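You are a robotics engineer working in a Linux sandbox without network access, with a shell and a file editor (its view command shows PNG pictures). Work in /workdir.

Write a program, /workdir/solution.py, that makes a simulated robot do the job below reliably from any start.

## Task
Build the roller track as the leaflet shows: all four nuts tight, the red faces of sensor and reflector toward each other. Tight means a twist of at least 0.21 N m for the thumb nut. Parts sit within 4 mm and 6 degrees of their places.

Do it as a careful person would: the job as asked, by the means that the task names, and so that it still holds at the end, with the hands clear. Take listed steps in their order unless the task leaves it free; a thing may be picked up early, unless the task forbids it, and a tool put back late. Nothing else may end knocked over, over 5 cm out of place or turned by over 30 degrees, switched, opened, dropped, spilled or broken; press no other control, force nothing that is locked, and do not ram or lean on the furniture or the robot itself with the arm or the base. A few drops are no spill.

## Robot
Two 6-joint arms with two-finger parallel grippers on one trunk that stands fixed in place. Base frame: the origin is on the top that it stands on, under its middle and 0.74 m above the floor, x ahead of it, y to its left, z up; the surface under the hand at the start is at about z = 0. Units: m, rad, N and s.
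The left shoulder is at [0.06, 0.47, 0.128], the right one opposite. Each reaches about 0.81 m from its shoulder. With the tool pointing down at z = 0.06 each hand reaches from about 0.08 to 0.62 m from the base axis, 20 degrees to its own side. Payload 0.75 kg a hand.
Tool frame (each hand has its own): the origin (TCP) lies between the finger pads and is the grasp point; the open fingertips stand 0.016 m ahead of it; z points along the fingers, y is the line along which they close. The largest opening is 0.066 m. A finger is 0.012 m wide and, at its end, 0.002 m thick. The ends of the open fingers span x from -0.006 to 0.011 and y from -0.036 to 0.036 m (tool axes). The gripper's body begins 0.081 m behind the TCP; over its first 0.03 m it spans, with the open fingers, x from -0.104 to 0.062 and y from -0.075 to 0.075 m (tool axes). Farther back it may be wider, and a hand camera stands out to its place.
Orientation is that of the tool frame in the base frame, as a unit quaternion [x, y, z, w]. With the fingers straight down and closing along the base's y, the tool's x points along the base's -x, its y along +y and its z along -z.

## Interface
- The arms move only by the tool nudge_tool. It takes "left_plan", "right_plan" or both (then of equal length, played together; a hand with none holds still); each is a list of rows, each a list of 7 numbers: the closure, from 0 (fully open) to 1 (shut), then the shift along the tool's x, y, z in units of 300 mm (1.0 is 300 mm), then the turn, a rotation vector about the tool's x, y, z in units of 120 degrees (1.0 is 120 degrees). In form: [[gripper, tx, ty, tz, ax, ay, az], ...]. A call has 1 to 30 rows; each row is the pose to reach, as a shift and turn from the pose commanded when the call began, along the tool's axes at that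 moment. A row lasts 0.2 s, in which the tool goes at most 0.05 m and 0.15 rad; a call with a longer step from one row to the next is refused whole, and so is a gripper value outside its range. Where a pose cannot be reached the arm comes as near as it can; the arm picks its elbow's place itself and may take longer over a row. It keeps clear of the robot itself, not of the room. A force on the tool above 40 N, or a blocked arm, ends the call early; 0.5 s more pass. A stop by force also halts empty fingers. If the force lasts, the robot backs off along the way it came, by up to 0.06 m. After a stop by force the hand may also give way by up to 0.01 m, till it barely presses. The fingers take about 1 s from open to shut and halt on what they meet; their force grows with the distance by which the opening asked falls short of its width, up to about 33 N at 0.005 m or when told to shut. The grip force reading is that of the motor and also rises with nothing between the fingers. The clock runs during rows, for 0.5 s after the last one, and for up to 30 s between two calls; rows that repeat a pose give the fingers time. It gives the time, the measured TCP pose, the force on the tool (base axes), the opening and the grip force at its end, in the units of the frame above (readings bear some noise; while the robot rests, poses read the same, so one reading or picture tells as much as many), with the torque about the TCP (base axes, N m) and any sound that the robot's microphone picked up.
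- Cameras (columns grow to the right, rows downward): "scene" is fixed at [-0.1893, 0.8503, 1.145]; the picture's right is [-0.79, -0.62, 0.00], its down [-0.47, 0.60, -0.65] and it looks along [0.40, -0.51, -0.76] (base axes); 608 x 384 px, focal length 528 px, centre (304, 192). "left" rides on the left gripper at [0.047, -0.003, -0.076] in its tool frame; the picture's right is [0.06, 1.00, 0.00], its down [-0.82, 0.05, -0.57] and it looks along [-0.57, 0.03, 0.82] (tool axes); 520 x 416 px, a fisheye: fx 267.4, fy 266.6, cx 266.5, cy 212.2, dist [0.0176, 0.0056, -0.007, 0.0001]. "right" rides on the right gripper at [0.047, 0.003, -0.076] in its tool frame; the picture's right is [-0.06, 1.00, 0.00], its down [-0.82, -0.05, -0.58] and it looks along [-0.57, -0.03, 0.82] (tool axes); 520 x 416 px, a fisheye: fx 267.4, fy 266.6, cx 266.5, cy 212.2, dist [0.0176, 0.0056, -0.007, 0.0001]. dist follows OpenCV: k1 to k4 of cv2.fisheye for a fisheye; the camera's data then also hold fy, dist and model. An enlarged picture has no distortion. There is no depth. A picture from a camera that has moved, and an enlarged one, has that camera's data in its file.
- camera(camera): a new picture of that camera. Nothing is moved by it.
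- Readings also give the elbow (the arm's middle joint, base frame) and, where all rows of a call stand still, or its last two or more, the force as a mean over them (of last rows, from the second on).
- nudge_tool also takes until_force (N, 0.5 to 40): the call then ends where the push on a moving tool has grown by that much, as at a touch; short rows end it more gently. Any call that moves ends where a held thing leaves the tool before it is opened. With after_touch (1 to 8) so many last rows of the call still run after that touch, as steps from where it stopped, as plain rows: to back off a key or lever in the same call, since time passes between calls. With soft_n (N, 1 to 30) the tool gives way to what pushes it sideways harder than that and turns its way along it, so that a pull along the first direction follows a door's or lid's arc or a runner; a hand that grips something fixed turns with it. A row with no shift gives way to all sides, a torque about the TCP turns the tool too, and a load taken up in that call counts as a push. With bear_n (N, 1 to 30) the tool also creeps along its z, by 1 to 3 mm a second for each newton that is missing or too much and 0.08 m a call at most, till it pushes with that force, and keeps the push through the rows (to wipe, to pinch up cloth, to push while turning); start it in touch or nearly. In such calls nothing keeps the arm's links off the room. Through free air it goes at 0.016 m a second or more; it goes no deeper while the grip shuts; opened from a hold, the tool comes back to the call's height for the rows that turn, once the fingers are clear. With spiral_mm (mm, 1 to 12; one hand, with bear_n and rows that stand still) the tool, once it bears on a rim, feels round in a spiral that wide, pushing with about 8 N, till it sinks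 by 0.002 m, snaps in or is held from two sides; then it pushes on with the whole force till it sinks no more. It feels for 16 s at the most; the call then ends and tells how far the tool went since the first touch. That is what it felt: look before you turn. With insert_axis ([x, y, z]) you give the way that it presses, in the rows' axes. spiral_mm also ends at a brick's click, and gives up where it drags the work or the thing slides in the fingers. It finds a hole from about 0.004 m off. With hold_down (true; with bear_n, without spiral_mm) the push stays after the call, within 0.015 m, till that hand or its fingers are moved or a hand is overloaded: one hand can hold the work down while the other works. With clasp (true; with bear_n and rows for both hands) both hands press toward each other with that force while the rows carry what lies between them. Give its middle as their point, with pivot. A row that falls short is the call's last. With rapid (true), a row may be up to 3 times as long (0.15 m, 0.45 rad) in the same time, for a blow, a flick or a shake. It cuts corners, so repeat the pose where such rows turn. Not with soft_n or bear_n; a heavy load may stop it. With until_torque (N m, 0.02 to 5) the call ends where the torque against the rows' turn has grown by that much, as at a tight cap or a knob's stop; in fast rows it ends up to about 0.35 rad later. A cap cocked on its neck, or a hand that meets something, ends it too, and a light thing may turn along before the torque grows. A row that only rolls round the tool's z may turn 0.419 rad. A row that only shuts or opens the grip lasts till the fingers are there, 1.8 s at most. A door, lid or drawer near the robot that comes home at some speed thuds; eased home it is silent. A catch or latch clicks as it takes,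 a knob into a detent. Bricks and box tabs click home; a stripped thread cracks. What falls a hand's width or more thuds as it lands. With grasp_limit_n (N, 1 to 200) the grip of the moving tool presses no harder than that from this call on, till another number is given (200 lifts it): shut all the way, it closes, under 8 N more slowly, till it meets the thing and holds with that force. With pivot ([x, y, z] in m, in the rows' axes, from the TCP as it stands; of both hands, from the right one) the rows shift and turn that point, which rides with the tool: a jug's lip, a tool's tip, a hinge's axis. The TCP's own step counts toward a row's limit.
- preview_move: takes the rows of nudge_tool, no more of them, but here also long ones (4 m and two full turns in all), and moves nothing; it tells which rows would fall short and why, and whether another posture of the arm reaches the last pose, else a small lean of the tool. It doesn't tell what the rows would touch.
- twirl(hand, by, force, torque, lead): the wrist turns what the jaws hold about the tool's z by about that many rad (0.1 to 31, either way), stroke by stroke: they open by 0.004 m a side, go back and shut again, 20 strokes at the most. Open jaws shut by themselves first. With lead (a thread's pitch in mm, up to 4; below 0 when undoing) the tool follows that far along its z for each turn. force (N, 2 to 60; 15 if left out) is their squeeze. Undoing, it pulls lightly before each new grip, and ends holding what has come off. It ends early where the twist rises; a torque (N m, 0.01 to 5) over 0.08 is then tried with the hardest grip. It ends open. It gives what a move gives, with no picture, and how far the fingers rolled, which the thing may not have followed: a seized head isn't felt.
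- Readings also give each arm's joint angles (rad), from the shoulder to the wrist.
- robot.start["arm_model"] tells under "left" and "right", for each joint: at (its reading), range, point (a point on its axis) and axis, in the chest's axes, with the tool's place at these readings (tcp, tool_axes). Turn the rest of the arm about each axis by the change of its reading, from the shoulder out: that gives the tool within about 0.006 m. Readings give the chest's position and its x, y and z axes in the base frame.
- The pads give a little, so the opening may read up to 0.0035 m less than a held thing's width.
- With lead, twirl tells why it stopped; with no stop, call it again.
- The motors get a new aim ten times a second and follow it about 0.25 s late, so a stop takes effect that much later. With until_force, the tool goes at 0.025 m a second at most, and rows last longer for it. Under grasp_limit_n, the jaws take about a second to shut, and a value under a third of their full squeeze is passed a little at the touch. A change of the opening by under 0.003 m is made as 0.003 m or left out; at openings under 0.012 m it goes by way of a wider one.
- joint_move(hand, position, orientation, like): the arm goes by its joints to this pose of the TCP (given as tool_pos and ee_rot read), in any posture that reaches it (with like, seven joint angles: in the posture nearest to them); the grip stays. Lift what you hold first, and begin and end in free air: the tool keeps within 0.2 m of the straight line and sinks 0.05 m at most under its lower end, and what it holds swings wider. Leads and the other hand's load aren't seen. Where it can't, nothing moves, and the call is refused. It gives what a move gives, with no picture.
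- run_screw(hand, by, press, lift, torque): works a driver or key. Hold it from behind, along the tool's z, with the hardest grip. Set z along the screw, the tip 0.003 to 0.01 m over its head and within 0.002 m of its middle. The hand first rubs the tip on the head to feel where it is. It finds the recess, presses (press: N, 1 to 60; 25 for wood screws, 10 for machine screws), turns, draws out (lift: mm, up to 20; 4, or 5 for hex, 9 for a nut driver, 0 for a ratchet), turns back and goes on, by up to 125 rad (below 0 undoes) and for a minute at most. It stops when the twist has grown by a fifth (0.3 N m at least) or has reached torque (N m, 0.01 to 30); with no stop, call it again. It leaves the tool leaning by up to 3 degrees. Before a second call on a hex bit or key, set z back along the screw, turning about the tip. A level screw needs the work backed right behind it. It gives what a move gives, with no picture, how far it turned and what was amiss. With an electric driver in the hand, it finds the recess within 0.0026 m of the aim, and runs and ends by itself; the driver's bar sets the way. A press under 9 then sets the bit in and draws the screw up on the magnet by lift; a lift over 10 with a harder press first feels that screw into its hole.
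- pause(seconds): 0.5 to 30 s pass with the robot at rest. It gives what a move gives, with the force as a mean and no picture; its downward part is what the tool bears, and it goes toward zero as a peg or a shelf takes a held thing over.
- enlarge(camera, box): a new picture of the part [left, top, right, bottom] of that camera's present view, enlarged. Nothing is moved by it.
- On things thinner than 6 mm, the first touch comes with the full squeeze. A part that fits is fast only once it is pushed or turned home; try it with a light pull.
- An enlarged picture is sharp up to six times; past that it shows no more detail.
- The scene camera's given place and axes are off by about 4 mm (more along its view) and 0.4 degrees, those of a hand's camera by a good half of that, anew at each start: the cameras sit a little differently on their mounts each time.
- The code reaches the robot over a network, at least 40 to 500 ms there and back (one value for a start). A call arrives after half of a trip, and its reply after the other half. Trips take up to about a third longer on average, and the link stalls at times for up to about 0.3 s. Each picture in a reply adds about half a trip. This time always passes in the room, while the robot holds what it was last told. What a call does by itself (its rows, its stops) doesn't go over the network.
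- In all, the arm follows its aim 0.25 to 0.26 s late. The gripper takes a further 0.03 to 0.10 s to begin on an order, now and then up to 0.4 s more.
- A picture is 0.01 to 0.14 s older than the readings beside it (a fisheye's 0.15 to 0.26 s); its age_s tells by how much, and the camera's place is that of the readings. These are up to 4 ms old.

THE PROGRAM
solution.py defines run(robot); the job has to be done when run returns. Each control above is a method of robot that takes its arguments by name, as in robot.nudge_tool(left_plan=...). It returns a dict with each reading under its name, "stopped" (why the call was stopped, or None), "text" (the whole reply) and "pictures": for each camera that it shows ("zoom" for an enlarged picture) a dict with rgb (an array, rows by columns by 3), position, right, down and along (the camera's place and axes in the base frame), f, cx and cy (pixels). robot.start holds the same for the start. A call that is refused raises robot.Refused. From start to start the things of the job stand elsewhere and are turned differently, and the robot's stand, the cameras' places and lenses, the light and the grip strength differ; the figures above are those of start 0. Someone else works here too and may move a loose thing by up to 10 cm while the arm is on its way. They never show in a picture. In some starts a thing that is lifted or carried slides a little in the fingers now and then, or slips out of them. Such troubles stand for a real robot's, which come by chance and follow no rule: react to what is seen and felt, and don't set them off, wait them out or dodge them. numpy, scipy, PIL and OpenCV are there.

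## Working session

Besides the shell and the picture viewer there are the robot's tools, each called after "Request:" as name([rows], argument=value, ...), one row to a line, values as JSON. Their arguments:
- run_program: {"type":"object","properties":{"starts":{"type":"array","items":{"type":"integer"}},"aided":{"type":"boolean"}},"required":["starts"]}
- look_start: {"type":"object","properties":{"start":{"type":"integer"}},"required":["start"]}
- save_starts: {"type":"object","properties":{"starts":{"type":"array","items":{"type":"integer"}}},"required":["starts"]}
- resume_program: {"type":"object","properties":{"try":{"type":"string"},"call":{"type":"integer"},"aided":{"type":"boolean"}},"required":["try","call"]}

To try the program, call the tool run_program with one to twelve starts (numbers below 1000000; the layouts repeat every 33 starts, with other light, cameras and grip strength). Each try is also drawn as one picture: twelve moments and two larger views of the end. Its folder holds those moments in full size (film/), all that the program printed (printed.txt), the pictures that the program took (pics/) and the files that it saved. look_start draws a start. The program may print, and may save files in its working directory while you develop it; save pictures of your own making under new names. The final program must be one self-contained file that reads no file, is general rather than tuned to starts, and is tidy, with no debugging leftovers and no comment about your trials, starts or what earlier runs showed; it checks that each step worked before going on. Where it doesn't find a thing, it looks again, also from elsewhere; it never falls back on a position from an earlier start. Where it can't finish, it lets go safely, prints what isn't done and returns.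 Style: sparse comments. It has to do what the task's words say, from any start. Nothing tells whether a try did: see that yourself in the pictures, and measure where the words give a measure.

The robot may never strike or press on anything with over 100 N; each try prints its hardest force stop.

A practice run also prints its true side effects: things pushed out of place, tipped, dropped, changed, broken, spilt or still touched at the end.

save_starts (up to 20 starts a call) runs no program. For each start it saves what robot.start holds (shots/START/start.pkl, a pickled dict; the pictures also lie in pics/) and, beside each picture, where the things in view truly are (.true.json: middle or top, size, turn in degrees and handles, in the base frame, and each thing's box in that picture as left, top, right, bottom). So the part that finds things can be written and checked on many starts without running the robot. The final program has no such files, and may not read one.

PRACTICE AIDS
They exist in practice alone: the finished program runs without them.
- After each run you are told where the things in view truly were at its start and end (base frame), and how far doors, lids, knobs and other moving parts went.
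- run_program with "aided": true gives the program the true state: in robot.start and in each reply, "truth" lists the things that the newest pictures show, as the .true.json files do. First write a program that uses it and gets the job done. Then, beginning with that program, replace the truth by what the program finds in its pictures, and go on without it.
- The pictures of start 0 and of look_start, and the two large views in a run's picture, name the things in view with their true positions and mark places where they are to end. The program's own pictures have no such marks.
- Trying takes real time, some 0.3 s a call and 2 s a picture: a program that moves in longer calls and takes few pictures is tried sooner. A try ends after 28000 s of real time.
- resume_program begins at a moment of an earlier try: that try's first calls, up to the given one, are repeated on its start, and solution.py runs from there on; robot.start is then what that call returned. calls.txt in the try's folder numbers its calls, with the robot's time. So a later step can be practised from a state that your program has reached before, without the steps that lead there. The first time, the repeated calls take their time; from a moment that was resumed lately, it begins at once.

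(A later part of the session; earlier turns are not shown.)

```bash
cd /workdir && cat src/f_plan.py
```

```text
# ----------------------------------------------------------------- planning

CRUISE, MAX_OPENING = 0.11, 0.066
PIN_TOP = 0.026
PINS = [(x, y) for x in (0.168, 0.188) for y in (0.088, -0.088)] + [(0.207, 0.035), (0.207, -0.035)]
# Heights of the fingertips over a part's underside, the best first, and places along the part.
HOLDS = {"rail": ((0.012, 0.021, 0.03), (0, 0.024, 0.048)), "strip": ((0.005,), (0, 0.024, 0.048)),
         "roller": ((0.006,), (0, 0.02, 0.04)), "brake roller": ((0.006,), (0, 0.02, 0.04)), "nut": ((0.005,), (0,)),
         "end stop": ((0.03, 0.042, 0.052), (0, 0.02)), "sensor": ((0.04, 0.052, 0.062), (0,)), "reflector": ((0.04, 0.052, 0.062), (0,))}


def hover(x, y, z, yaw=0.0, tilt=0.0):
    return planar(x, y, z, yaw) @ rot_y(PI - tilt)


def hand_shape():
    """Points on one finger of the shut hand, and points on the hand's body, in the tool frame."""
    finger = []
    for h in (0, 0.006, 0.012, 0.02, 0.028, 0.037, 0.047, 0.058, 0.072):
        x0, x1 = (np.interp(h, (0, 0.02, 0.04, 0.06), x) for x in ((-0.001, -0.011, -0.022, -0.03), (0.009, 0.0125, 0.017, 0.028)))
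        for y in (0.082 * h, min(0.0012 + 0.45 * h, 0.027)):
            finger += [(x, y, TIP[2] - h) for x in np.linspace(x0, x1, int((x1 - x0) / (0.006 + 0.1 * h)) + 2)]
    body = [lattice(*box, 0.026) for box in (((-0.036, -0.076, -0.105), (0.03, 0.076, -0.077)), ((0.04, -0.011, -0.105), (0.063, 0.011, -0.072)),
                                             ((-0.104, -0.03, -0.145), (-0.04, 0.03, -0.095)))]
    return np.array(finger), np.concatenate(body)


FINGER, BODY = hand_shape()


def joints(arm, q):
    """Where shoulder, elbow and wrist are, and the tool's pose."""
    q = q + arm.offsets
    T = forward(arm.side, q)
    elbow = apply(pose(shoulder(arm.side)) @ rot_z(-arm.side * q[0]) @ rot_y(q[1]), [CRANK, 0, UPPER])
    return shoulder(arm.side), elbow, apply(T, [0, 0, -HAND]), T


def beam(a, b, radius):
    x = unit(b - a)
    y = unit(np.cross(x, [0.01, 0.02, 1]))
    return pose(a, np.c_[x, y, np.cross(x, y)]), -np.full(3, radius), np.array([norm(b - a) + radius, radius, radius])


def arm_boxes(arm):
    root, elbow, wrist, T = joints(arm, arm.q)
    hand = T, np.array([-0.104, -0.076, -0.2]), np.array([0.063, 0.076, 0.016])
    return [beam(root, elbow, 0.05), beam(elbow, wrist, 0.045), hand]


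class Space:
    """The room that one arm has among the things of the cell."""

    def __init__(self, cell, arm, other=None, without=None):
        self.cell, self.arm = cell, arm
        big = np.full(3, 2.0)
        self.boxes = cell.furniture() + [(shift(z=-2), -big, big), (shift(y=cell.side - 2.03), -big, big), (shift(cell.wall + 2), -big, big)]
        self.boxes += [post(cell.plate, x, y, 0.004, STUD_TOP) for x, y in STUDS] + [post(cell.plate, x, y, 0.003, PIN_TOP) for x, y in PINS]
        self.boxes += [post(np.eye(4), 0, 0, 0.025, 1.5), post(np.eye(4), 0, 0, 0.05, 0.04)]
        self.boxes += [box for part in cell.parts if part is not without for box in part.boxes()]
        self.boxes += arm_boxes(other) if other else []
        self.bases = [post(np.eye(4), *shoulder(side)[:2], 0.06, 0.18) for side in (1, -1)]

    def gap(self, points, radii, boxes):
        """The least distance of balls from the boxes and from the clutter."""
        middle = points.mean(0)
        near = distances(middle[None], boxes)[:, 0] < norm(points - middle).max() + 0.08
        gaps = distances(points, [box for box, keep in zip(boxes, near) if keep] or boxes[:1]).min(0)
        cells = np.clip(np.round((points[:, :2] - self.cell.grid.low) / self.cell.grid.cell).astype(int), 0, np.array(self.cell.room.shape) - 1)
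        room = self.cell.room[cells[:, 0], cells[:, 1]]
        return (np.minimum(gaps, np.maximum(room, points[:, 2] - np.interp(room, (-0.025, -0.012), (0.095, 0.062)))) - radii).min()

    def clearance(self, q, opening, load=None):
        """How far the arm, with the points of its load, keeps from everything."""
        root, elbow, wrist, T = joints(self.arm, q)
        finger = FINGER + [0, opening / 2, 0]
        groups = [(finger, 0.0), (finger * [1, -1, 1], 0.0), (BODY, 0.004)] + ([] if load is None else [(load, 0.0)])
        points = apply(T, np.concatenate([group for group, _ in groups]))
        radii = np.concatenate([np.full(len(group), radius) for group, radius in groups])
        links = np.r_[np.linspace(root, elbow, 7)[3:], np.linspace(elbow, wrist, 9)[1:], np.linspace(wrist, apply(T, [0, 0, -0.13]), 3)[1:]]
        return min(self.gap(points, radii, self.boxes + self.bases), self.gap(links, 0.05, self.boxes))

    def free(self, q0, q1, opening, load, margin):
        a, b = forward(self.arm.side, q0), forward(self.arm.side, q1)
        n = int(max(norm(a[:3, 3] - b[:3, 3]) / 0.025, np.abs(q1 - q0).max() / 0.1)) + 2
        return all(self.clearance(q0 + (q1 - q0) * t, opening, load) > margin for t in sorted(np.arange(1, n) / n, key=lambda t: abs(t - 0.5)))

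    def route(self, q0, q1, opening, load=None):
        """Joint targets that lead from q0 to q1 through free air, or None."""
        margin = min(0.012, self.clearance(q0, opening, load) - 0.002, self.clearance(q1, opening, load) - 0.002)
        if self.free(q0, q1, opening, load, margin):
            return [q1]
        rng = np.random.default_rng(0)
        vias = []
        for i in range(240):
            t, width = rng.uniform(0.15, 0.85), 0.1 + i / 240
            q = q0 + (q1 - q0) * t + rng.normal(size=6) * width * [0.4, 0.4, 0.4, 0.2, 0.4, 1.5] + np.array([0, -0.3, 0, 0, 0, 0]) * width
            if np.all(q > Q_LOW + 0.05) and np.all(q < Q_HIGH - 0.05) and self.clearance(q, opening, load) > 0.02:
                vias.append(q)
        first, second = [], []
        for q in sorted(vias, key=lambda q: norm(q - q0) + norm(q - q1))[:80]:
            legs = self.free(q0, q, opening, load, margin), self.free(q, q1, opening, load, margin)
            if all(legs):
                return [q, q1]
            first, second = first + [q] * legs[0], second + [q] * legs[1]
        for a, b in itertools.product(first[:8], second[:8]):
            if self.free(a, b, opening, load, margin):
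                return [a, b, q1]
        return None

    def access(self, T, rise, lift, opening, load=None):
        """The way from T straight up by rise and on up by lift in all: its top pose and its cost, or None."""
        arm = self.arm
        ends = [arm.solve(shift(z=z) @ T, 0.04) for z in (0, rise)]
        if any(q is None for q in ends):
            return None
        least = 1.0
        for z in np.linspace(0, rise, int(rise / 0.02) + 2):
            q = arm.solve(shift(z=z) @ T)
            least = min(least, -1 if q is None else self.clearance(q, opening))
            if least < 0.0015:
                return None
        inward = unit((shoulder(arm.side) - T[:3, 3]) * [1, 1, 0])
        for pull in (0, 0.015, 0.03, 0.06, -0.03):
            top = pose(inward * pull + UP * max(lift, rise)) @ T
            way = [arm.solve(blend(shift(z=rise) @ T, top, t), 0.03) for t in (1, 0.66, 0.33)]
            if all(q is not None and self.clearance(q, opening, load if pull else None) > 0.002 for q in way):
                if self.clearance(way[0], MAX_OPENING, load) > 0.004:
                    stretch = ramp(min(q[2] for q in ends), 1.3, 0.8)
                    limit = ramp(min(np.minimum(q - Q_LOW, Q_HIGH - q)[3:].min() for q in ends), 0.3, 0.0)
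                    return top, 1.5 * stretch ** 2 + limit + 2 * ramp(least, 0.004, 0.0015) + 10 * abs(pull)
        return None


class Grip:
    """A way to hold a part: the tool's pose in the part's frame. It may tilt along the pads and lean a little across them."""

    def __init__(self, part, height, along, turn, tilt, lean):
        across = part.kind != "nut" and abs(np.sin(turn)) > 0.5
        self.width = 0.029 if part.kind == "nut" else part.size[0 if across else 1]
        self.height = height
        self.T = planar(along, 0, height, turn) @ rot_x(lean) @ rot_y(PI - tilt) @ shift(*-TIP)
        self.load = apply(inv(self.T), part.points)
        self.cost = (tilt / 0.45) ** 2 + (along / 0.024) ** 2 + 0.7 * HOLDS[part.kind][0].index(height) + across + 25 * abs(lean)


@functools.cache
def grips(kind):
    heights, places = HOLDS[kind]
    count = {"nut": 6, "sensor": 4, "reflector": 4}.get(kind, 2)
    choices = (heights, sorted({*places, *np.negative(places)}), np.arange(count) * 2 * PI / count,
               np.radians([0, 8, -8, 16, -16, 25, -25, 35, -35, 45, 54, 62]), (0.0,) if "roller" in kind else (0.0, 0.07, -0.07))
    part = Part(kind, np.eye(4))
    found = [Grip(part, *choice) for choice in itertools.product(*choices)]
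    return sorted((grip for grip in found if grip.cost < 8.5), key=lambda grip: grip.cost)


class Reach:
    """How an arm gets at a part in a given pose: tool pose, straight rise, pose to travel from, finger opening, cost."""

    def __init__(self, T, rise, top, opening, cost):
        self.T, self.rise, self.top, self.opening, self.cost = T, rise, top, opening, cost


def reach(space, part, T, grip, rise=None, leans=(0.0,)):
    """The best way to come at the part lying at T with that grip. The hand may lean aside by one of the leans."""
    rise = part.size[2] - grip.height + 0.012 if rise is None else rise
    pivot = ROLLER_RADIUS if part.round else grip.height
    best = None
    for lean in leans:
        axis = grip.T[:3, 1]
        tool = T @ shift(z=pivot) @ exp6(np.r_[0, 0, 0, lean * np.cross(axis, UP)]) @ shift(z=-pivot) @ grip.T
        for margin in (0.006, 0.004):
            extra = (lean / 0.12) ** 2 * (0.3 if part.round else 1) + 300 * (0.006 - margin)
            if best is None or extra < best.cost:
                opening = grip.width + 2 * margin + 2 * max(0, abs(lean) - 0.08) * (part.size[2] - grip.height) * (not part.round)
                way = space.access(tool, rise, CRUISE - apply(T, part.points)[:, 2].min(), opening, grip.load)
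                if way and (best is None or way[1] + extra < best.cost):
                    best = Reach(tool, rise, way[0], opening, way[1] + extra)
    return best


class Seat:
    """The place of a part on the plate. Below the level mouth it is caught by studs, pins or slots."""

    def __init__(self, kind, T, mouth, name):
        self.kind, self.T, self.mouth, self.name = kind, T, mouth, name
        self.part = None

    def poses(self):
        """The poses of the part that fill the seat equally well."""
        count = {"sensor": 1, "reflector": 1, "nut": 12}.get(self.kind, 2)
        return [self.T @ rot_z(2 * PI * i / count) for i in range(count)]


RAIL_TOP = PLATE_TOP + SIZES["rail"][2]
STRIP_TOP = RAIL_TOP + SIZES["strip"][2]
AXLE = 0.04


def seats():
    """The leaflet's steps in their order, in the plate's frame."""
    sides = (("far", 0.088), ("near", -0.088))
    found = [Seat("rail", shift(0, y, PLATE_TOP), STUD_TOP, name + " rail") for name, y in sides]
    found += [Seat("brake roller" if i == 3 else "roller", planar(x, 0, AXLE - ROLLER_RADIUS, PI / 2), RAIL_TOP, "roller %d" % (i + 1))
              for i, x in enumerate(SLOTS)]
    found += [Seat("strip", shift(0, y, RAIL_TOP), STUD_TOP, name + " strip") for name, y in sides]
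    found += [Seat("nut", shift(x, y, STRIP_TOP), STUD_TOP, "nut %d" % (i + 1)) for i, (x, y) in enumerate(STUDS)]
    return found + [Seat("end stop", planar(0.207, 0, PLATE_TOP, PI / 2), PIN_TOP, "end stop"),
                    Seat("sensor", planar(0.178, 0.088, PLATE_TOP, PI), PIN_TOP, "sensor"),
                    Seat("reflector", shift(0.178, -0.088, PLATE_TOP), PIN_TOP, "reflector")]


class Move:
    """One carry: the arm takes the part with the grip and sets it down at T, which is its seat or a spot on the bench."""

    def __init__(self, arm, part, grip, take, T, put, cost, seat=None):
        self.arm, self.part, self.grip, self.take, self.T, self.put, self.cost, self.seat = arm, part, grip, take, T, put, cost, seat


LEANS = (0.0, 0.1, -0.1, 0.2, -0.2)


class Planner:
    def __init__(self, cell, arms):
        self.cell, self.arms = cell, arms

    def takes(self, part, T, pairs):
        """Yields (arm, grip, reach) for those of the (arm, grip) pairs with which the part can be taken at T."""
        spaces = {arm: Space(self.cell, arm, without=part) for arm in self.arms}
        for arm, grip in pairs:
            way = reach(spaces[arm], part, T, grip, leans=LEANS + (0.35, -0.35) * part.round)
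            if way:
                yield arm, grip, way

    def seating(self, arm, part, grip, seat):
        """The best pose in the seat for that grip, and the way to it."""
        space = Space(self.cell, arm, without=part)
        options = []
        for early in (0, 0.005, 0.012, 0.02, 0.03):
            for T in seat.poses() if not options and (early == 0 or early < 0.55 * (seat.mouth - seat.T[2, 3])) else []:
                T = shift(z=early) @ self.cell.plate @ T
                way = reach(space, part, T, grip, seat.mouth + 0.007 - T[2, 3], LEANS if part.round else (0.0,))
                if way:
                    way.cost += (1 + 50 * early) * (early > 0)
                    options.append((T, way))
        return min(options, key=lambda option: option[1].cost, default=None)

    def pairs(self, part, T):
        return [(arm, grip) for grip in grips(part.kind) for arm in self.arms if norm(T[:3, 3] - shoulder(arm.side)) < 0.82]

    def direct(self, part, seat):
        best = None
        for arm, grip, take in self.takes(part, part.T, self.pairs(part, part.T)):
            if best and grip.cost > best.cost:
                break
            option = self.seating(arm, part, grip, seat)
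            if option and (best is None or grip.cost + take.cost + option[1].cost < best.cost):
                best = Move(arm, part, grip, take, *option, grip.cost + take.cost + option[1].cost, seat)
        return best

    def spots(self, part, near):
        """Free places on the bench for a part, nearest to the point near first."""
        cell = self.cell
        boxes = Space(cell, self.arms[0], without=part).boxes
        boxes = [box for box in boxes if apply(box[0], box[2])[2] > 0.001]
        taken = cell.footprint(boxes, 0.0) | (cell.room < 0)
        room = cv2.distanceTransform(np.uint8(~taken), cv2.DIST_L2, 5) * cell.grid.cell
        outline = lattice(part.low * [1, 1, 0], part.high * [1, 1, 0], 0.02)[:, :2]
        places = cell.grid.xy[3::7, 3::7].reshape(-1, 2)
        found = []
        for yaw in np.arange(0, PI if part.kind != "nut" else 0.1, PI / 6):
            cells = np.round((places[:, None] + outline @ rot_z(yaw)[:2, :2].T - cell.grid.low) / cell.grid.cell).astype(int)
            cells = np.clip(cells, 0, np.array(room.shape) - 1)
            gap = room[cells[..., 0], cells[..., 1]].min(1)
            cost = norm(places - near) * 10 + 2 * ramp(gap, 0.045, 0.015)
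            found += [(c, planar(*p, 0, yaw)) for c, p in zip(cost[gap > 0.015], places[gap > 0.015])]
        return [T for _, T in sorted(found, key=lambda f: f[0])]

    def aside(self, part, seat):
        """A carry to a spot on the bench from which the part can be brought into its seat."""
        goal = self.cell.plate @ seat.T
        takes = {arm: list(itertools.islice(self.takes(part, part.T, [p for p in self.pairs(part, part.T) if p[0] is arm]), 8)) for arm in self.arms}
        ends = {}
        for arm in self.arms:
            options = ((grip, self.seating(arm, part, grip, seat)) for a, grip in self.pairs(part, goal) if a is arm)
            ends[arm] = [(grip, option[1].cost) for grip, option in itertools.islice((o for o in options if o[1]), 12)]
        best = None
        for first, second in itertools.product(self.arms, repeat=2):
            if not takes[first] or not ends[second]:
                continue
            floor = min(grip.cost + way.cost for _, grip, way in takes[first]) + min(grip.cost + cost for grip, cost in ends[second])
            near = np.array([0.17, 0.0]) if first is not second else (shoulder(first.side)[:2] + part.T[:2, 3] + goal[:2, 3]) / 3
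            spaces = [Space(self.cell, arm, without=part) for arm in (first, second)]
            for spot in self.spots(part, near)[:60]:
                if best and best.cost < floor + 0.6:
                    break
                for T in (spot, spot @ rot_z(PI)) if part.kind in ("sensor", "reflector") else (spot,):
                    onward = next((grip.cost + cost + way.cost for grip, cost in sorted(ends[second], key=lambda e: e[0].cost + e[1])[:6]
                                   for way in [reach(spaces[1], part, T, grip)] if way), None)
                    for _, grip, take in takes[first] if onward is not None else []:
                        cost = grip.cost + take.cost + onward
                        put = reach(spaces[0], part, T, grip) if best is None or cost < best.cost else None
                        if put and (best is None or cost + put.cost < best.cost):
                            best = Move(first, part, grip, take, T, put, cost + put.cost)
        return best

    def next_move(self, parts, seat, detour=2.5):
        """The best carry that brings one of the parts into the seat or toward it."""
        moves = [move for part in parts for move in [self.direct(part, seat)] if move]
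        if min((move.cost for move in moves), default=99) > detour:
            for part in parts:
                move = self.aside(part, seat)
                if move:
                    move.cost += detour
                    moves.append(move)
        return min(moves, key=lambda move: move.cost, default=None)
```

```bash
cd /workdir && cat src/g_job.py; cat vw.py calls.py t26.py
```

```text
# ------------------------------------------------------------------ the job

class Moved(Failed):
    """A part is not where it was last seen."""


def closure_for(opening):
    return float(np.clip(1 - opening / MAX_OPENING, 0, 1))


def note(*words):
    pass


class Job:
    def __init__(self, robot):
        self.robot = robot
        self.arms = [Arm(robot, "left"), Arm(robot, "right")]
        self.calibration = Calibration(self.arms)
        self.seats = seats()
        self.cell = None

    # ---- moving and looking

    def other(self, arm):
        return self.arms[arm is self.arms[0]]

    def space(self, arm, without=None):
        return Space(self.cell, arm, self.other(arm), arm.held[0] if arm.held else without)

    def move(self, arm, path, opening=None, **options):
        stopped = arm.follow(path, None if opening is None else closure_for(opening), **options)
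        if stopped:
            raise Failed("the %s arm was stopped: %s" % (arm.name, stopped))

    def travel(self, arm, T, opening=None):
        """Goes to T through free air."""
        goal = arm.solve(T)
        load = apply(inv(arm.held[1]), arm.held[0].points) if arm.held else None
        route = None if goal is None else self.space(arm).route(arm.q, goal, max(arm.opening, opening or 0), load)
        if route is None:
            raise Failed("there is no free way for the %s arm" % arm.name)
        path = [q for a, b in zip([arm.q] + route, route) for q in arm.sweep(a, b)]
        self.move(arm, path, opening, rest=2)

    def park(self, arm):
        T = hover(0.3, 0.45 * arm.side, 0.26)
        if norm(arm.tool[:3, 3] - T[:3, 3]) > 0.03:
            self.travel(arm, T)

    def look(self, arm):
        return View(arm, self.robot.camera(camera=arm.name)["pictures"][arm.name])

    def look_from(self, arm, poses):
        """A view from the first of the poses that the arm can get to, or None."""
        space = self.space(arm)
        for T in poses:
            q = arm.solve(T, 0.03)
            if q is not None and space.clearance(q, MAX_OPENING) > 0.015 and space.route(arm.q, q, MAX_OPENING):
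                self.travel(arm, T, MAX_OPENING)
                return self.look(arm)
        return None

    def boxes(self, without=None):
        return [box for part in self.cell.parts if part is not without for box in part.boxes()]

    # ---- getting to know the cell

    def find_plate(self):
        views = [View(arm, self.robot.start["pictures"][arm.name]) for arm in self.arms]
        for x, y in ((0.31, 0.14), (0.3, 0.25), (0.25, 0.15)):
            for arm in self.arms:
                self.move(arm, arm.sweep(arm.q, arm.solve(hover(x, y * arm.side, 0.27))), MAX_OPENING, rest=2)
                views.append(self.look(arm))
                arm.bench = bench_colour([view.rgb for view in views if view.arm is arm])
            for view in views[:-5:-1]:
                self.calibration.add(view)
            if self.calibration.records:
                return views
        raise Failed("the base plate was not found")

    def calibrate(self, arm):
        """Views of the plate from many postures."""
        views, s = [], arm.side
        for dx, dy, z, yaw, tilt in ((-0.03, 0.1, 0.2, -90, 8), (0.015, 0.1, 0.14, -130, 0), (-0.07, 0.06, 0.14, -45, 0),
                                     (-0.05, 0.05, 0.15, 30, 0), (-0.12, 0.1, 0.2, 0, -10), (-0.02, 0.08, 0.17, -20, 20)):
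            x, y = self.calibration.x[:2]
            view = self.look_from(arm, [hover(x + dx, y - 0.03 + s * (dy + extra), z, np.radians(yaw) * s, np.radians(tilt))
                                        for extra in np.arange(0, 0.4, 0.02)])
            if view:
                self.calibration.add(view)
                views.append(view)
        return views

    def overview(self, arm, offset=0.0):
        """Views of the arm's half of the bench."""
        x, y = self.calibration.x[:2] + offset
        views = []
        for dx, dy, z, tilt in ((-0.17, 0.17, 0.27, 0), (0, 0.2, 0.27, 0), (0.11, 0.22, 0.31, 10), (0.14, 0.42, 0.3, 8), (0, 0.42, 0.28, 0), (-0.14, 0.42, 0.28, 0)):
            shifts = [d for e in np.arange(0, 0.4, 0.02) for d in ((0, e), (e, 0), (-e, 0))]
            views.append(self.look_from(arm, [hover(max(x + dx, 0.17) + ex, y + arm.side * (dy + ey), z, 0, np.radians(tilt)) for ex, ey in shifts]))
        self.park(arm)
        return [view for view in views if view]

    def survey(self):
        views = self.find_plate()
        self.cell = Cell(self.calibration.plate)
        self.cell.leaflet = shift(self.cell.plate[0, 3] + 0.11, self.cell.plate[1, 3] - 0.05)
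        self.park(self.arms[1])
        for arm in self.arms:
            views += self.calibrate(arm) + self.overview(arm)
        for view in views:
            view.update()
        self.cell = Cell(self.calibration.plate)
        self.cell.find_furniture(views)
        self.cell.find_parts(views)
        for part in self.cell.parts:
            if part.kind in ("sensor", "reflector"):
                face_red(part, views)
        self.cell.find_clutter()

    # ---- taking and setting down

    def refine(self, part, view, distance):
        """Updates the pose of a part at rest from a view. False if the view doesn't show it there."""
        prior = resting(part, distance, min(0.15, distance / part.high[0])) + wobble(view, part.T)
        fit = Fit([view], part.edges, part.T, prior, (9, 6, 4, 2.5), self.boxes(part))
        note("refine", part.kind, fit.seen, round(fit.score, 2), np.round(log6(inv(part.T) @ fit.T) * 1e3, 1))
        if fit.score > 0.33 and fit.support > 8:
            part.T = fit.T
            return True
        return False

    def way_to(self, arm, part, grip):
        way = reach(self.space(arm, part), part, part.T, grip, leans=LEANS + (0.35, -0.35) * part.round)
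        if way is None:
            raise Failed("the %s can't be gripped as planned" % part.kind)
        return way

    def take(self, move):
        arm, part, grip = move.arm, move.part, move.grip
        self.park(self.other(arm))
        self.travel(arm, move.take.top, MAX_OPENING)
        if not self.refine(part, self.look(arm), 0.003):
            raise Moved(part)
        way = self.way_to(arm, part, grip)
        self.move(arm, arm.line(shift(z=way.rise) @ way.T), way.opening + 0.012, rest=2)
        if not self.refine(part, self.look(arm), 0.0015):
            self.move(arm, arm.line(way.top))
            raise Moved(part)
        way = self.way_to(arm, part, grip)
        self.move(arm, arm.line(shift(z=way.rise - 0.004) @ way.T), way.opening, rest=2)
        self.move(arm, arm.line(way.T, 0.015), rest=2)
        held = inv(part.T) @ arm.tool
        note("grip", np.round(log6(inv(way.T) @ arm.tool) * 1e3, 1), round(arm.opening, 4), round(way.opening, 4))
        arm.send([arm.command] * 2, [1.0, 1.0])
        note("opening", arm.opening)
        if not -0.0055 < arm.opening - grip.width < 0.0035:
            self.let_go(arm, way)
            raise Moved(part)
        arm.held = part, self.centred(part, grip, way, held)
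        self.move(arm, arm.line(shift(z=way.rise) @ way.T, 0.02))
        self.move(arm, arm.line(way.top))

    @staticmethod
    def centred(part, grip, way, held):
        """The tool's pose in the part's frame once the fingers have centred and squared the part."""
        error = log6(inv(way.T) @ part.T @ held)
        return grip.T @ exp6(error * [1, 0, 1, 0, 1, 0])

    def let_go(self, arm, way):
        arm.send([arm.command] * 2, [closure_for(way.opening)] * 2)
        arm.held = None
        T = arm.tool
        self.move(arm, arm.line(shift(z=way.rise) @ T, 0.02), free=False)
        self.move(arm, arm.line(way.top))

    def in_hand(self, arm, view):
        """Measures how the part lies in the fingers."""
        part, held = arm.held
        tips = held @ shift(*TIP)
        A = np.zeros((6, 6))
        A[:3, :3] = A[3:, 3:] = tips[:3, :3]
        A[:3, 3:] = np.cross(np.eye(3), tips[:3, 3]) @ tips[:3, :3]
        prior = A @ spread(0.002, 0.0007, 0.0015, 0.015, 0.03, 0.008) @ A.T
        if part.round:
            prior[3], prior[:, 3] = 0, 0
            prior[3, 3] = 1e-8
        guess = view.tool @ inv(held)
        fit = Fit([view], part.edges, guess, prior, (12, 8, 5, 3))
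        note("in hand", part.kind, fit.seen, round(fit.score, 2), np.round(log6(inv(guess) @ fit.T) * 1e3, 1), np.round(np.sqrt(np.diag(fit.covariance)) * 1e3, 1))
        if fit.score > 0.33:
            part.T = fit.T
            arm.held = part, inv(fit.T) @ view.tool
            return True
        return False

    def put_aside(self, move):
        arm, part, way = move.arm, move.part, move.put
        self.travel(arm, way.top)
        self.move(arm, arm.line(shift(z=0.015) @ move.T @ arm.held[1]), rest=2)
        self.in_hand(arm, self.look(arm))
        self.move(arm, arm.line(shift(z=-0.0015) @ move.T @ arm.held[1], 0.006), free=False, rest=2)
        part.T = self.cell.lay(part, arm.tool @ inv(arm.held[1]))
        self.let_go(arm, way)

    def insert(self, move):
        arm, part, way, seat = move.arm, move.part, move.put, move.seat
        self.travel(arm, way.top)
        depth = seat.mouth - move.T[2, 3] - (ROLLER_RADIUS - 0.0035) * part.round
        at = lambda z: shift(z=z) @ move.T @ arm.held[1]
        self.move(arm, arm.line(at(depth + 0.012)), rest=2)
        self.in_hand(arm, self.look(arm))
        self.move(arm, arm.line(at(depth + 0.004), 0.005), rest=2)
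        arm.settle(at(depth + 0.004), 0.0006)
        err = lambda z: np.round(log6(inv(shift(z=z) @ move.T) @ arm.tool @ inv(arm.held[1])) * 1e3, 1)
        note("above", err(depth + 0.004), arm.force)
        self.move(arm, arm.line(at(depth - 0.007), 0.004), free=False, rest=2)
        note("probe", err(depth - 0.007), arm.force)
        self.in_hand(arm, self.look(arm))
        if err(depth - 0.007)[2] > 3:
            r = self.robot.nudge_tool(**{arm.name + "_plan": [[1.0, 0, 0, 0, 0, 0, 0]] * 3}, bear_n=6, spiral_mm=4, insert_axis=(-arm.tool[2, :3]).tolist())
            arm.read(r)
            arm.command = arm.q + friction(arm.q)[0]
            note("spiral", r["text"][:300], err(0))
            self.in_hand(arm, self.look(arm))
        if part.kind == "nut":
            return self.screw(move)
        self.move(arm, arm.line(at(-0.002), 0.008), free=False, rest=2)
        note("down", err(0), arm.force)
        self.in_hand(arm, self.look(arm))
        note("seated", err(0))
        self.let_go(arm, way)
        part.T = self.cell.plate @ min(seat.poses(), key=lambda T: norm(log6(inv(self.cell.plate @ T) @ move.T)))
        self.refine(part, self.look(arm), 0.002)
        part.fitted, seat.part = True, part

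    def screw(self, move):
        arm, part, way, seat = move.arm, move.part, move.put, move.seat
        for _ in range(3):
            r = self.robot.twirl(hand=arm.name, by=31, force=20, torque=0.3, lead=1.25)
            arm.read(r)
            arm.command = arm.q + friction(arm.q)[0]
            note("twirl", r["text"][:400], np.round((arm.tool @ inv(arm.held[1]))[:3, 3] - move.T[:3, 3], 4))
            self.look(arm)
            if "twist" in r["text"][:400]:
                break
        self.let_go(arm, way)
        part.T, part.fitted, seat.part = move.T, True, part

    # ---- the steps

    def carry_out(self, move):
        note("==", move.arm.name, move.part.kind, "->", move.seat.name if move.seat else np.round(move.T[:2, 3], 3), round(move.cost, 1),
             "tilt", round(np.degrees(np.arccos(-move.grip.T[2, 2]))))
        self.take(move)
        self.insert(move) if move.seat else self.put_aside(move)

    def in_the_way(self):
        frame = [(self.cell.plate, PLATE_LOW + [0.004, 0.004, 0], PLATE_HIGH + [-0.004, -0.004, 0.1])]
        return [part for part in self.cell.parts if not part.fitted and distances(apply(part.T, part.points), frame).min() < 0]

    def step(self):
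        """Does the next thing that has to be done. False when all is done."""
        planner = Planner(self.cell, self.arms)
        free = [seat for seat in self.seats if not seat.part]
        if not free:
            return False
        for part in self.in_the_way():
            move = planner.aside(part, next(seat for seat in free if seat.kind == part.kind))
            if move:
                self.carry_out(move)
                return True
        move = planner.next_move([part for part in self.cell.parts if part.kind == free[0].kind and not part.fitted], free[0])
        if move is None:
            raise Failed("no way was found to fit the " + free[0].name)
        self.carry_out(move)
        return True


from off import *
import sys
def loadviews(d):
    out={}
    for r in pickle.load(open(f'runs/{d}/views.pkl','rb')):
        a=FakeArm(r['arm']); a.offsets,a.mount,a.bench=r['offsets'],r['mount'],r['bench']
        v=object.__new__(View); v.arm=a
        for k in ('q','opening','rgb','focal','centre','dist','on_tool'): setattr(v,k,r[k])
        v.image=cv2.GaussianBlur(v.rgb.astype(np.float32),(0,0),.7); v.update(); v.r=r; out[r['n']]=v
    return out
def studs(eye):
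    e=Edges()
    for x,y in STUDS: e.hole(np.array([x,y,STUD_TOP]),.004,12); e.hole(np.array([x,y,PLATE_TOP]),.004,12)
    for x,y in PINS: e.hole(np.array([x,y,PIN_TOP]),.003,8)
    return e
def show(v,sc=2,parts=True):
    im=np.clip((v.rgb/(v.arm.bench if v.arm.bench is not None else 170))**.7*[150,170,150]*1.1,0,255).astype('u1')[...,::-1].copy(); im[v.free==0]=im[v.free==0]*.75
    im=cv2.resize(im,None,fx=sc,fy=sc,interpolation=cv2.INTER_CUBIC); r=v.r
    draw(v,plate_edges,r['plate'],im,(255,0,0),sc); draw(v,studs,r['plate'],im,(255,0,255),sc)
    if parts:
        for k,T,f in r['parts'] or []: draw(v,Part(k,T).edges,T,im,(0,160,0),sc)
    if r['held']: draw(v,Part(r['held'][0],np.eye(4)).edges,v.tool@inv(r['held'][1]),im,(0,0,255),sc)
    cv2.putText(im,str(r['n']),(4,16),0,.6,(0,255,255),2)
    return im
if __name__=='__main__':
    V=loadviews(sys.argv[1]); sc=float(os.environ.get('SC',1)); N=[int(n) for n in sys.argv[2:]]
    tile([show(V[n],2,not V[n].r['held']) for n in N],min(len(N),int(os.environ.get('COLS',2 if sc>1 else 3))),sc=sc/2)
import sys,pickle,numpy as np
np.set_printoptions(suppress=True,linewidth=200,precision=4)
d,a,b=sys.argv[1],int(sys.argv[2]),int(sys.argv[3])
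for n,name,kw,r in pickle.load(open(f'runs/{d}/calls.pkl','rb')):
    if a<=n<=b and name!='camera':
        h=kw.get('hand') or ('left' if 'left_plan' in kw else 'right'); p=kw.get(h+'_plan')
        print(n,name[:5],h[0],p and len(p),p and np.round(np.array(p[-1][1:4])*300,1),np.array(r[h+'_tool_pos']),np.round(r[h+'_contact_force']),r[h+'_opening'],r[h+'_gripper_force'],(r['stopped'] or '')[:50])
from off import *
import sys
class A(Arm):
    def __init__(s,n,o): s.name=n; s.side=1 if n=='left' else -1; s.offsets,s.mount=o; s.q=s.solve(hover(.25,.42*s.side,.27))
def cell_of(s):
    c,o=pickle.load(open(f'v/cell{s}.pkl','rb')); c.side=c.plate[1,3]-.64
    c.parts=[Part(p.kind,p.T) for p in c.parts]
    c.find_clutter()
    return c,[A('left',o[0]),A('right',o[1])]
def desc(m): 
    t=np.degrees(np.arccos(-m.grip.T[2,2])); return '%s%s%.1f%s'%(m.arm.name[0].upper(),'' if m.seat else '>',m.cost,'t%d'%round(t) if t>1 else '')+('e%d'%round(1e3*(m.T[2,3]-m.seat.T[2,3])) if m.seat and m.T[2,3]-m.seat.T[2,3]>.001 else '')
if __name__=='__main__':
  for s in map(int,sys.argv[1:]):
    c,arms=cell_of(s); P=Planner(c,arms); out=[]; t=time.time(); S=seats()
    for p in c.parts:
        if (distances(apply(p.T,p.points),[(c.plate,PLATE_LOW,PLATE_HIGH+[0,0,.1])])<0).any():
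            m=P.aside(p,[x for x in S if x.kind==p.kind][0])
            if m: p.T=m.T
            out.append('clear '+p.kind[:3]+':'+(desc(m) if m else 'NONE'))
    for seat in S:
        o=seat.kind[:3]+':'
        for k in range(3):
            m=P.next_move([p for p in c.parts if p.kind==seat.kind and not p.fitted],seat)
            if not m: o+='NONE'; break
            o+=desc(m); m.part.T=m.T
            if m.seat: m.part.fitted=True; break
        out.append(o)
    print(s,'%.0fs'%(time.time()-t),' '.join(out),flush=True)
```

```bash
cd /workdir && ls runs/017_start6 runs/017_start6/film; cat runs/017_start6/log.txt | cut -c1-220; cat off.py
```

```text
runs/017_start6:
calls.pkl
calls.txt
cp_124.pkl
cp_153.pkl
cp_55.pkl
cp_72.pkl
cp_98.pkl
film
film.png
log.txt
pics
printed.txt
solution.py
views.pkl

runs/017_start6/film:
00_0s.png
01_25s.png
02_37s.png
03_57s.png
04_76s.png
05_108s.png
06_123s.png
07_153s.png
08_185s.png
09_220s.png
10_245s.png
11_288s.png
55 == left rail -> [ 0.2 -0. ] 3.6 tilt 0
58 refine rail 120 0.93 [ 0.2  0.6 -0.4  0.1 -0.7 -1. ]
60 refine rail 113 0.74 [ 0.2 -0.1  0.  -0.  -0.1  1. ]
62 grip [ 0.4  0.4  0.7  0.3  5.6 -3.3] 0.03 0.03
63 opening 0.0178
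68 in hand rail 100 0.84 [ 0.8  0.2  0.7  1.5 -6.5  1.5] [ 0.3  0.5  0.4 12.3  4.3  1.7]
72 == right rail -> far rail 0.8 tilt 16
75 refine rail 108 0.89 [-0.4 -0.5 -0.3  0.   0.4 -3.6]
77 refine rail 114 0.66 [-0.4 -0.  -0.2  0.  -0.1  1.9]
79 grip [ 1.1 -1.5  0.9 -0.5 -2.2  1.3] 0.03 0.03
80 opening 0.0178
85 in hand rail 105 0.71 [  0.8  -0.1  -0.7   2.3 -15.3  -2.3] [ 0.4  0.4  0.3 11.6  3.1  1.5]
90 above [ 0.7 -0.4  0.4 -4.  -0.8  0.3] [ 7.9  8.2 -5.8]
91 probe [ 0.8  0.1 -1.1  3.3  0.6 -0.6] [2.5 1.8 0.5]
92 in hand rail 106 0.74 [-0.2  0.2 -0.2 -0.9 -4.3  1.3] [ 0.4  0.5  0.3 11.6  3.2  1.5]
93 down [ 1.5 -0.9 -0.8  1.3 -4.1 -1.3] [1.2 1.  1. ]
94 in hand rail 106 0.7 [ 0.2  0.   0.5  3.  -8.7  1.9] [ 0.4  0.5  0.3 11.7  3.7  1.3]
94 seated [  1.8  -0.9  -0.3   4.3 -12.8   0.6]
98 refine rail 108 0.93 [ 0.9 -0.9  0.2 -0.1 -0.9  0.1]
98 == left rail -> near rail 0.5 tilt 16
101 refine rail 108 0.77 [ 0.4  1.   0.1  0.  -0.8 -0.1]
103 refine rail 111 0.74 [-0.5  0.2  0.3  0.  -1.4  0.4]
105 grip [-0.7 -0.6  0.7  1.2  1.8  3.7] 0.0298 0.03
106 opening 0.0178
111 in hand rail 103 0.71 [  1.1  -0.   -0.5   2.5 -11.1   2.7] [ 0.3  0.4  0.3 11.1  3.3  1.5]
116 above [-0.6  0.4 -0.1 -4.6  4.1 -0.9] [ 0.7 -3.1 -7.2]
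117 probe [ 1.   1.8  3.9  1.5  1.6 -4.9] [ 1.4 -1.7  7.7]
118 in hand rail 104 0.65 [  0.7   0.1  -0.9  -6.9 -14.2  -5.8] [ 0.4  0.4  0.3 11.5  4.3  1.7]
119 down [ 10.5   3.1  19.4  18.5 -46.8  -6.5] [ 2.9 -6.9 17.6]
120 in hand rail 95 0.11 [ 0.5 -0.8  0.4  7.2 -3.4 -4.4] [ 1.2  0.5  1.5 12.5 25.2  3.4]
120 seated [ 10.5   3.1  19.4  18.5 -46.8  -6.5]
124 refine rail 108 0.25 [ -0.5   0.8  -0.1   0.1   0.3 -12.5]
124 == right roller -> roller 1 1.2 tilt 16
128 refine roller 62 0.52 [-0.1 -1.4 -2.3 -0.1  8.2  1.4]
130 refine roller 41 0.38 [-0.2  1.2 -0.2  0.2  0.4  5.2]
132 grip [ 0.1 -0.  -1.6 -0.   0.2  0.8] 0.0398 0.04
133 opening 0.0273
140 in hand roller 33 0.17 [-0.8 -0.1 -0.5  0.  12.6 -1. ] [ 1.5  0.5  1.4  0.1 23.9  7.5]
145 above [-2.1  1.1 -2.1  3.7 -6.2  0.5] [ 3.1 -3.1 10.4]
146 probe [-0.3  0.8  0.9  0.7 -8.7 -8.5] [ 2.2 -4.1 13.5]
147 in hand roller 29 0.13 [  1.1   0.    0.6   0.  -24.1   1.3] [ 1.7  0.5  1.4  0.1 19.   7.8]
148 down [  1.6   0.8  -3.9   5.2  -8.8 -16.1] [ 5.5  2.7 17.2]
149 in hand roller 29 0.03 [-0.   0.  -0.  -0.   0.6  0.3] [ 2.   0.6  1.5  0.1 28.5  7.8]
149 seated [  1.6   0.8  -3.9   5.2  -8.8 -16.1]
153 refine roller 32 0.27 [-0.5  1.1 -0.1  0.2  0.8  1.9]
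153 == right roller -> roller 2 0.6 tilt 8
156 refine roller 57 0.47 [-0.  -0.7 -1.3 -0.  -7.1 -3.3]
158 refine roller 38 0.29 [-0.   0.7 -0.1  0.2  0.3  1.3]
159 Traceback (most recent call last):
  File "solution.py", line 1645, in run
    if not job.step(): break
           ~~~~~~~~^^
  File "solution.py", line 1566, in step
    self.carry_out(move)
    ~~~~~~~~~~~~~~^^^^^^
  File "solution.py", line 1545, in carry_out
    self.take(move)
    ~~~~~~~~~^^^^^^
  File "solution.py", line 1439, in take
    raise Moved(part)
<run_path>.Moved: <<run_path>.Part object at 0x7f0c41a0d8b0>

from lib import *
import pickle,glob,json,time,os
from lay import truth
np.set_printoptions(suppress=True,linewidth=190,precision=1)
NAMES={'slotted rail':'rail','guide strip':'strip','plain roller':'roller','brake roller':'brake roller','thumb nut':'nut','end stop':'end stop','light sensor':'sensor','reflector':'reflector'}
def true_parts(things):
    out=[]
    for t in things:
        k=NAMES.get(t['name'])
        if k: out.append(Part(k,planar(*t['centre'][:2],max(0,t['centre'][2]-SIZES[k][2]/2) if 'roller' in k else 0,np.radians(t['yaw'])+(PI/2 if 'roller' in k or k=='end stop' else 0))))
    return out
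class FakeArm:
    def __init__(s,n): s.name=n; s.side=1 if n=='left' else -1; s.offsets=np.zeros(6); s.mount=np.zeros(6)
def load(f):
    L=[l for l in pickle.load(open(f,'rb')) if l[0] in('left','right')]
    arms=[FakeArm('left'),FakeArm('right')]; views=[]
    for n,q,tag,op,p,e in L:
        a=arms[n=='right']; a.q=q; a.opening=op; views.append(View(a,p)); views[-1].tag=tag if isinstance(tag,str) else ''
    for a in arms: a.bench=bench_colour([v.rgb for v in views if v.arm is a and v.tag in('survey','start','first','')])
    return arms,views
def draw(v,edges=None,T=None,im=None,col=(0,0,255),sc=1):
    if im is None:
        im=np.clip(v.rgb/v.arm.bench*[150,180,150],0,255).astype('u1')[...,::-1].copy()
        im[v.free==0]//=2
        if sc!=1: im=cv2.resize(im,None,fx=sc,fy=sc,interpolation=cv2.INTER_CUBIC)
    if edges is not None:
      for u in v.project(apply(T,edges(apply(inv(T),v.T[:3,3])).arrays()[0])): cv2.circle(im,tuple(np.int32(np.round((u+.5)*sc-.5))),0 if sc<3 else 1,col,-1)
    return im
def crop(v,im,P,h,sc):
    c=np.int32((v.project(np.array(P))+.5)*sc); im=cv2.copyMakeBorder(im,*[h]*4,cv2.BORDER_CONSTANT); c=np.clip(c,0,[520*sc,416*sc])
    return im[c[1]:c[1]+2*h,c[0]:c[0]+2*h]
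def tile(ims,cols,f='v/a.png',sc=1):
    ims=list(ims)
    while len(ims)%cols: ims.append(ims[0]*0)
    im=np.vstack([np.hstack(ims[k:k+cols]) for k in range(0,len(ims),cols)])
    cv2.imwrite(f,im if sc==1 else cv2.resize(im,None,fx=sc,fy=sc,interpolation=cv2.INTER_AREA))
def calibrated(s):
    f=sorted(glob.glob(f'runs/*_start{s}/log.pkl'))[-1]
    arms,views=load(f); c=f[:-7]+'cal.npz'; C=Calibration(arms)
    if os.path.exists(c):
        d=np.load(c); C.x,C.covariance=d['x'],d['c']
        for arm,own in zip(arms,C.x[3:].reshape(2,12)): arm.offsets,arm.mount=own[:6],own[6:]
    else:
        order=views[:4][::-1]+views[4:] if views[0].tag else [views[i] for i in (4,14,15,5,16,6,17,7,18,8,19,9,3,13,0,1,2,10,11,12)]
        for v in order: C.add(v)
        np.savez(c,x=C.x,c=C.covariance)
    for v in views: v.update()
    return arms,views,C
SURVEYED=(0,2,3,4,7,8,9,10,12,13,15,16); OLD=(1,5,6,17,21,22,30)
def aligned(s,views):
    f=f'v/align{s}.npy'; P=true_parts(truth(s))
    if not os.path.exists(f):
        A=[]
        for p in P:
            if p.kind not in('nut','end stop'): continue
            for v in views:
                if norm(v.T[:3,3]-p.middle)<.45 and v.sees(v.project(apply(p.T,p.points))).all():
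                    t=Fit([v],p.edges,p.T,spread(.006,.006,.0001,.001,.001,.03),(14,9,5,3,2)); e=t.T[:3,3]-p.T[:3,3]
                    if t.score>.55: A+=[[1,0,-p.T[1,3],e[0]],[0,1,p.T[0,3],e[1]]]
        A=np.array(A); np.save(f,np.linalg.lstsq(A[:,:3],A[:,3],rcond=None)[0])
    x=np.load(f)
    for p in P: p.T=planar(x[0],x[1],0,x[2])@p.T
    return P
```

View /workdir/start0/pics/000_scene.png

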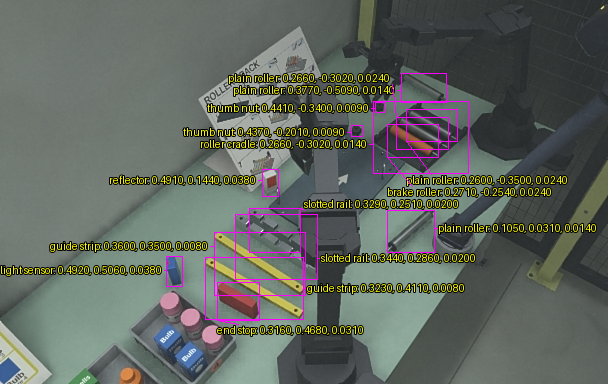

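```bash
cd /workdir && SC=1.5 COLS=2 python vw.py 017_start6 111 118 130 140
```

```text
(no output)
```

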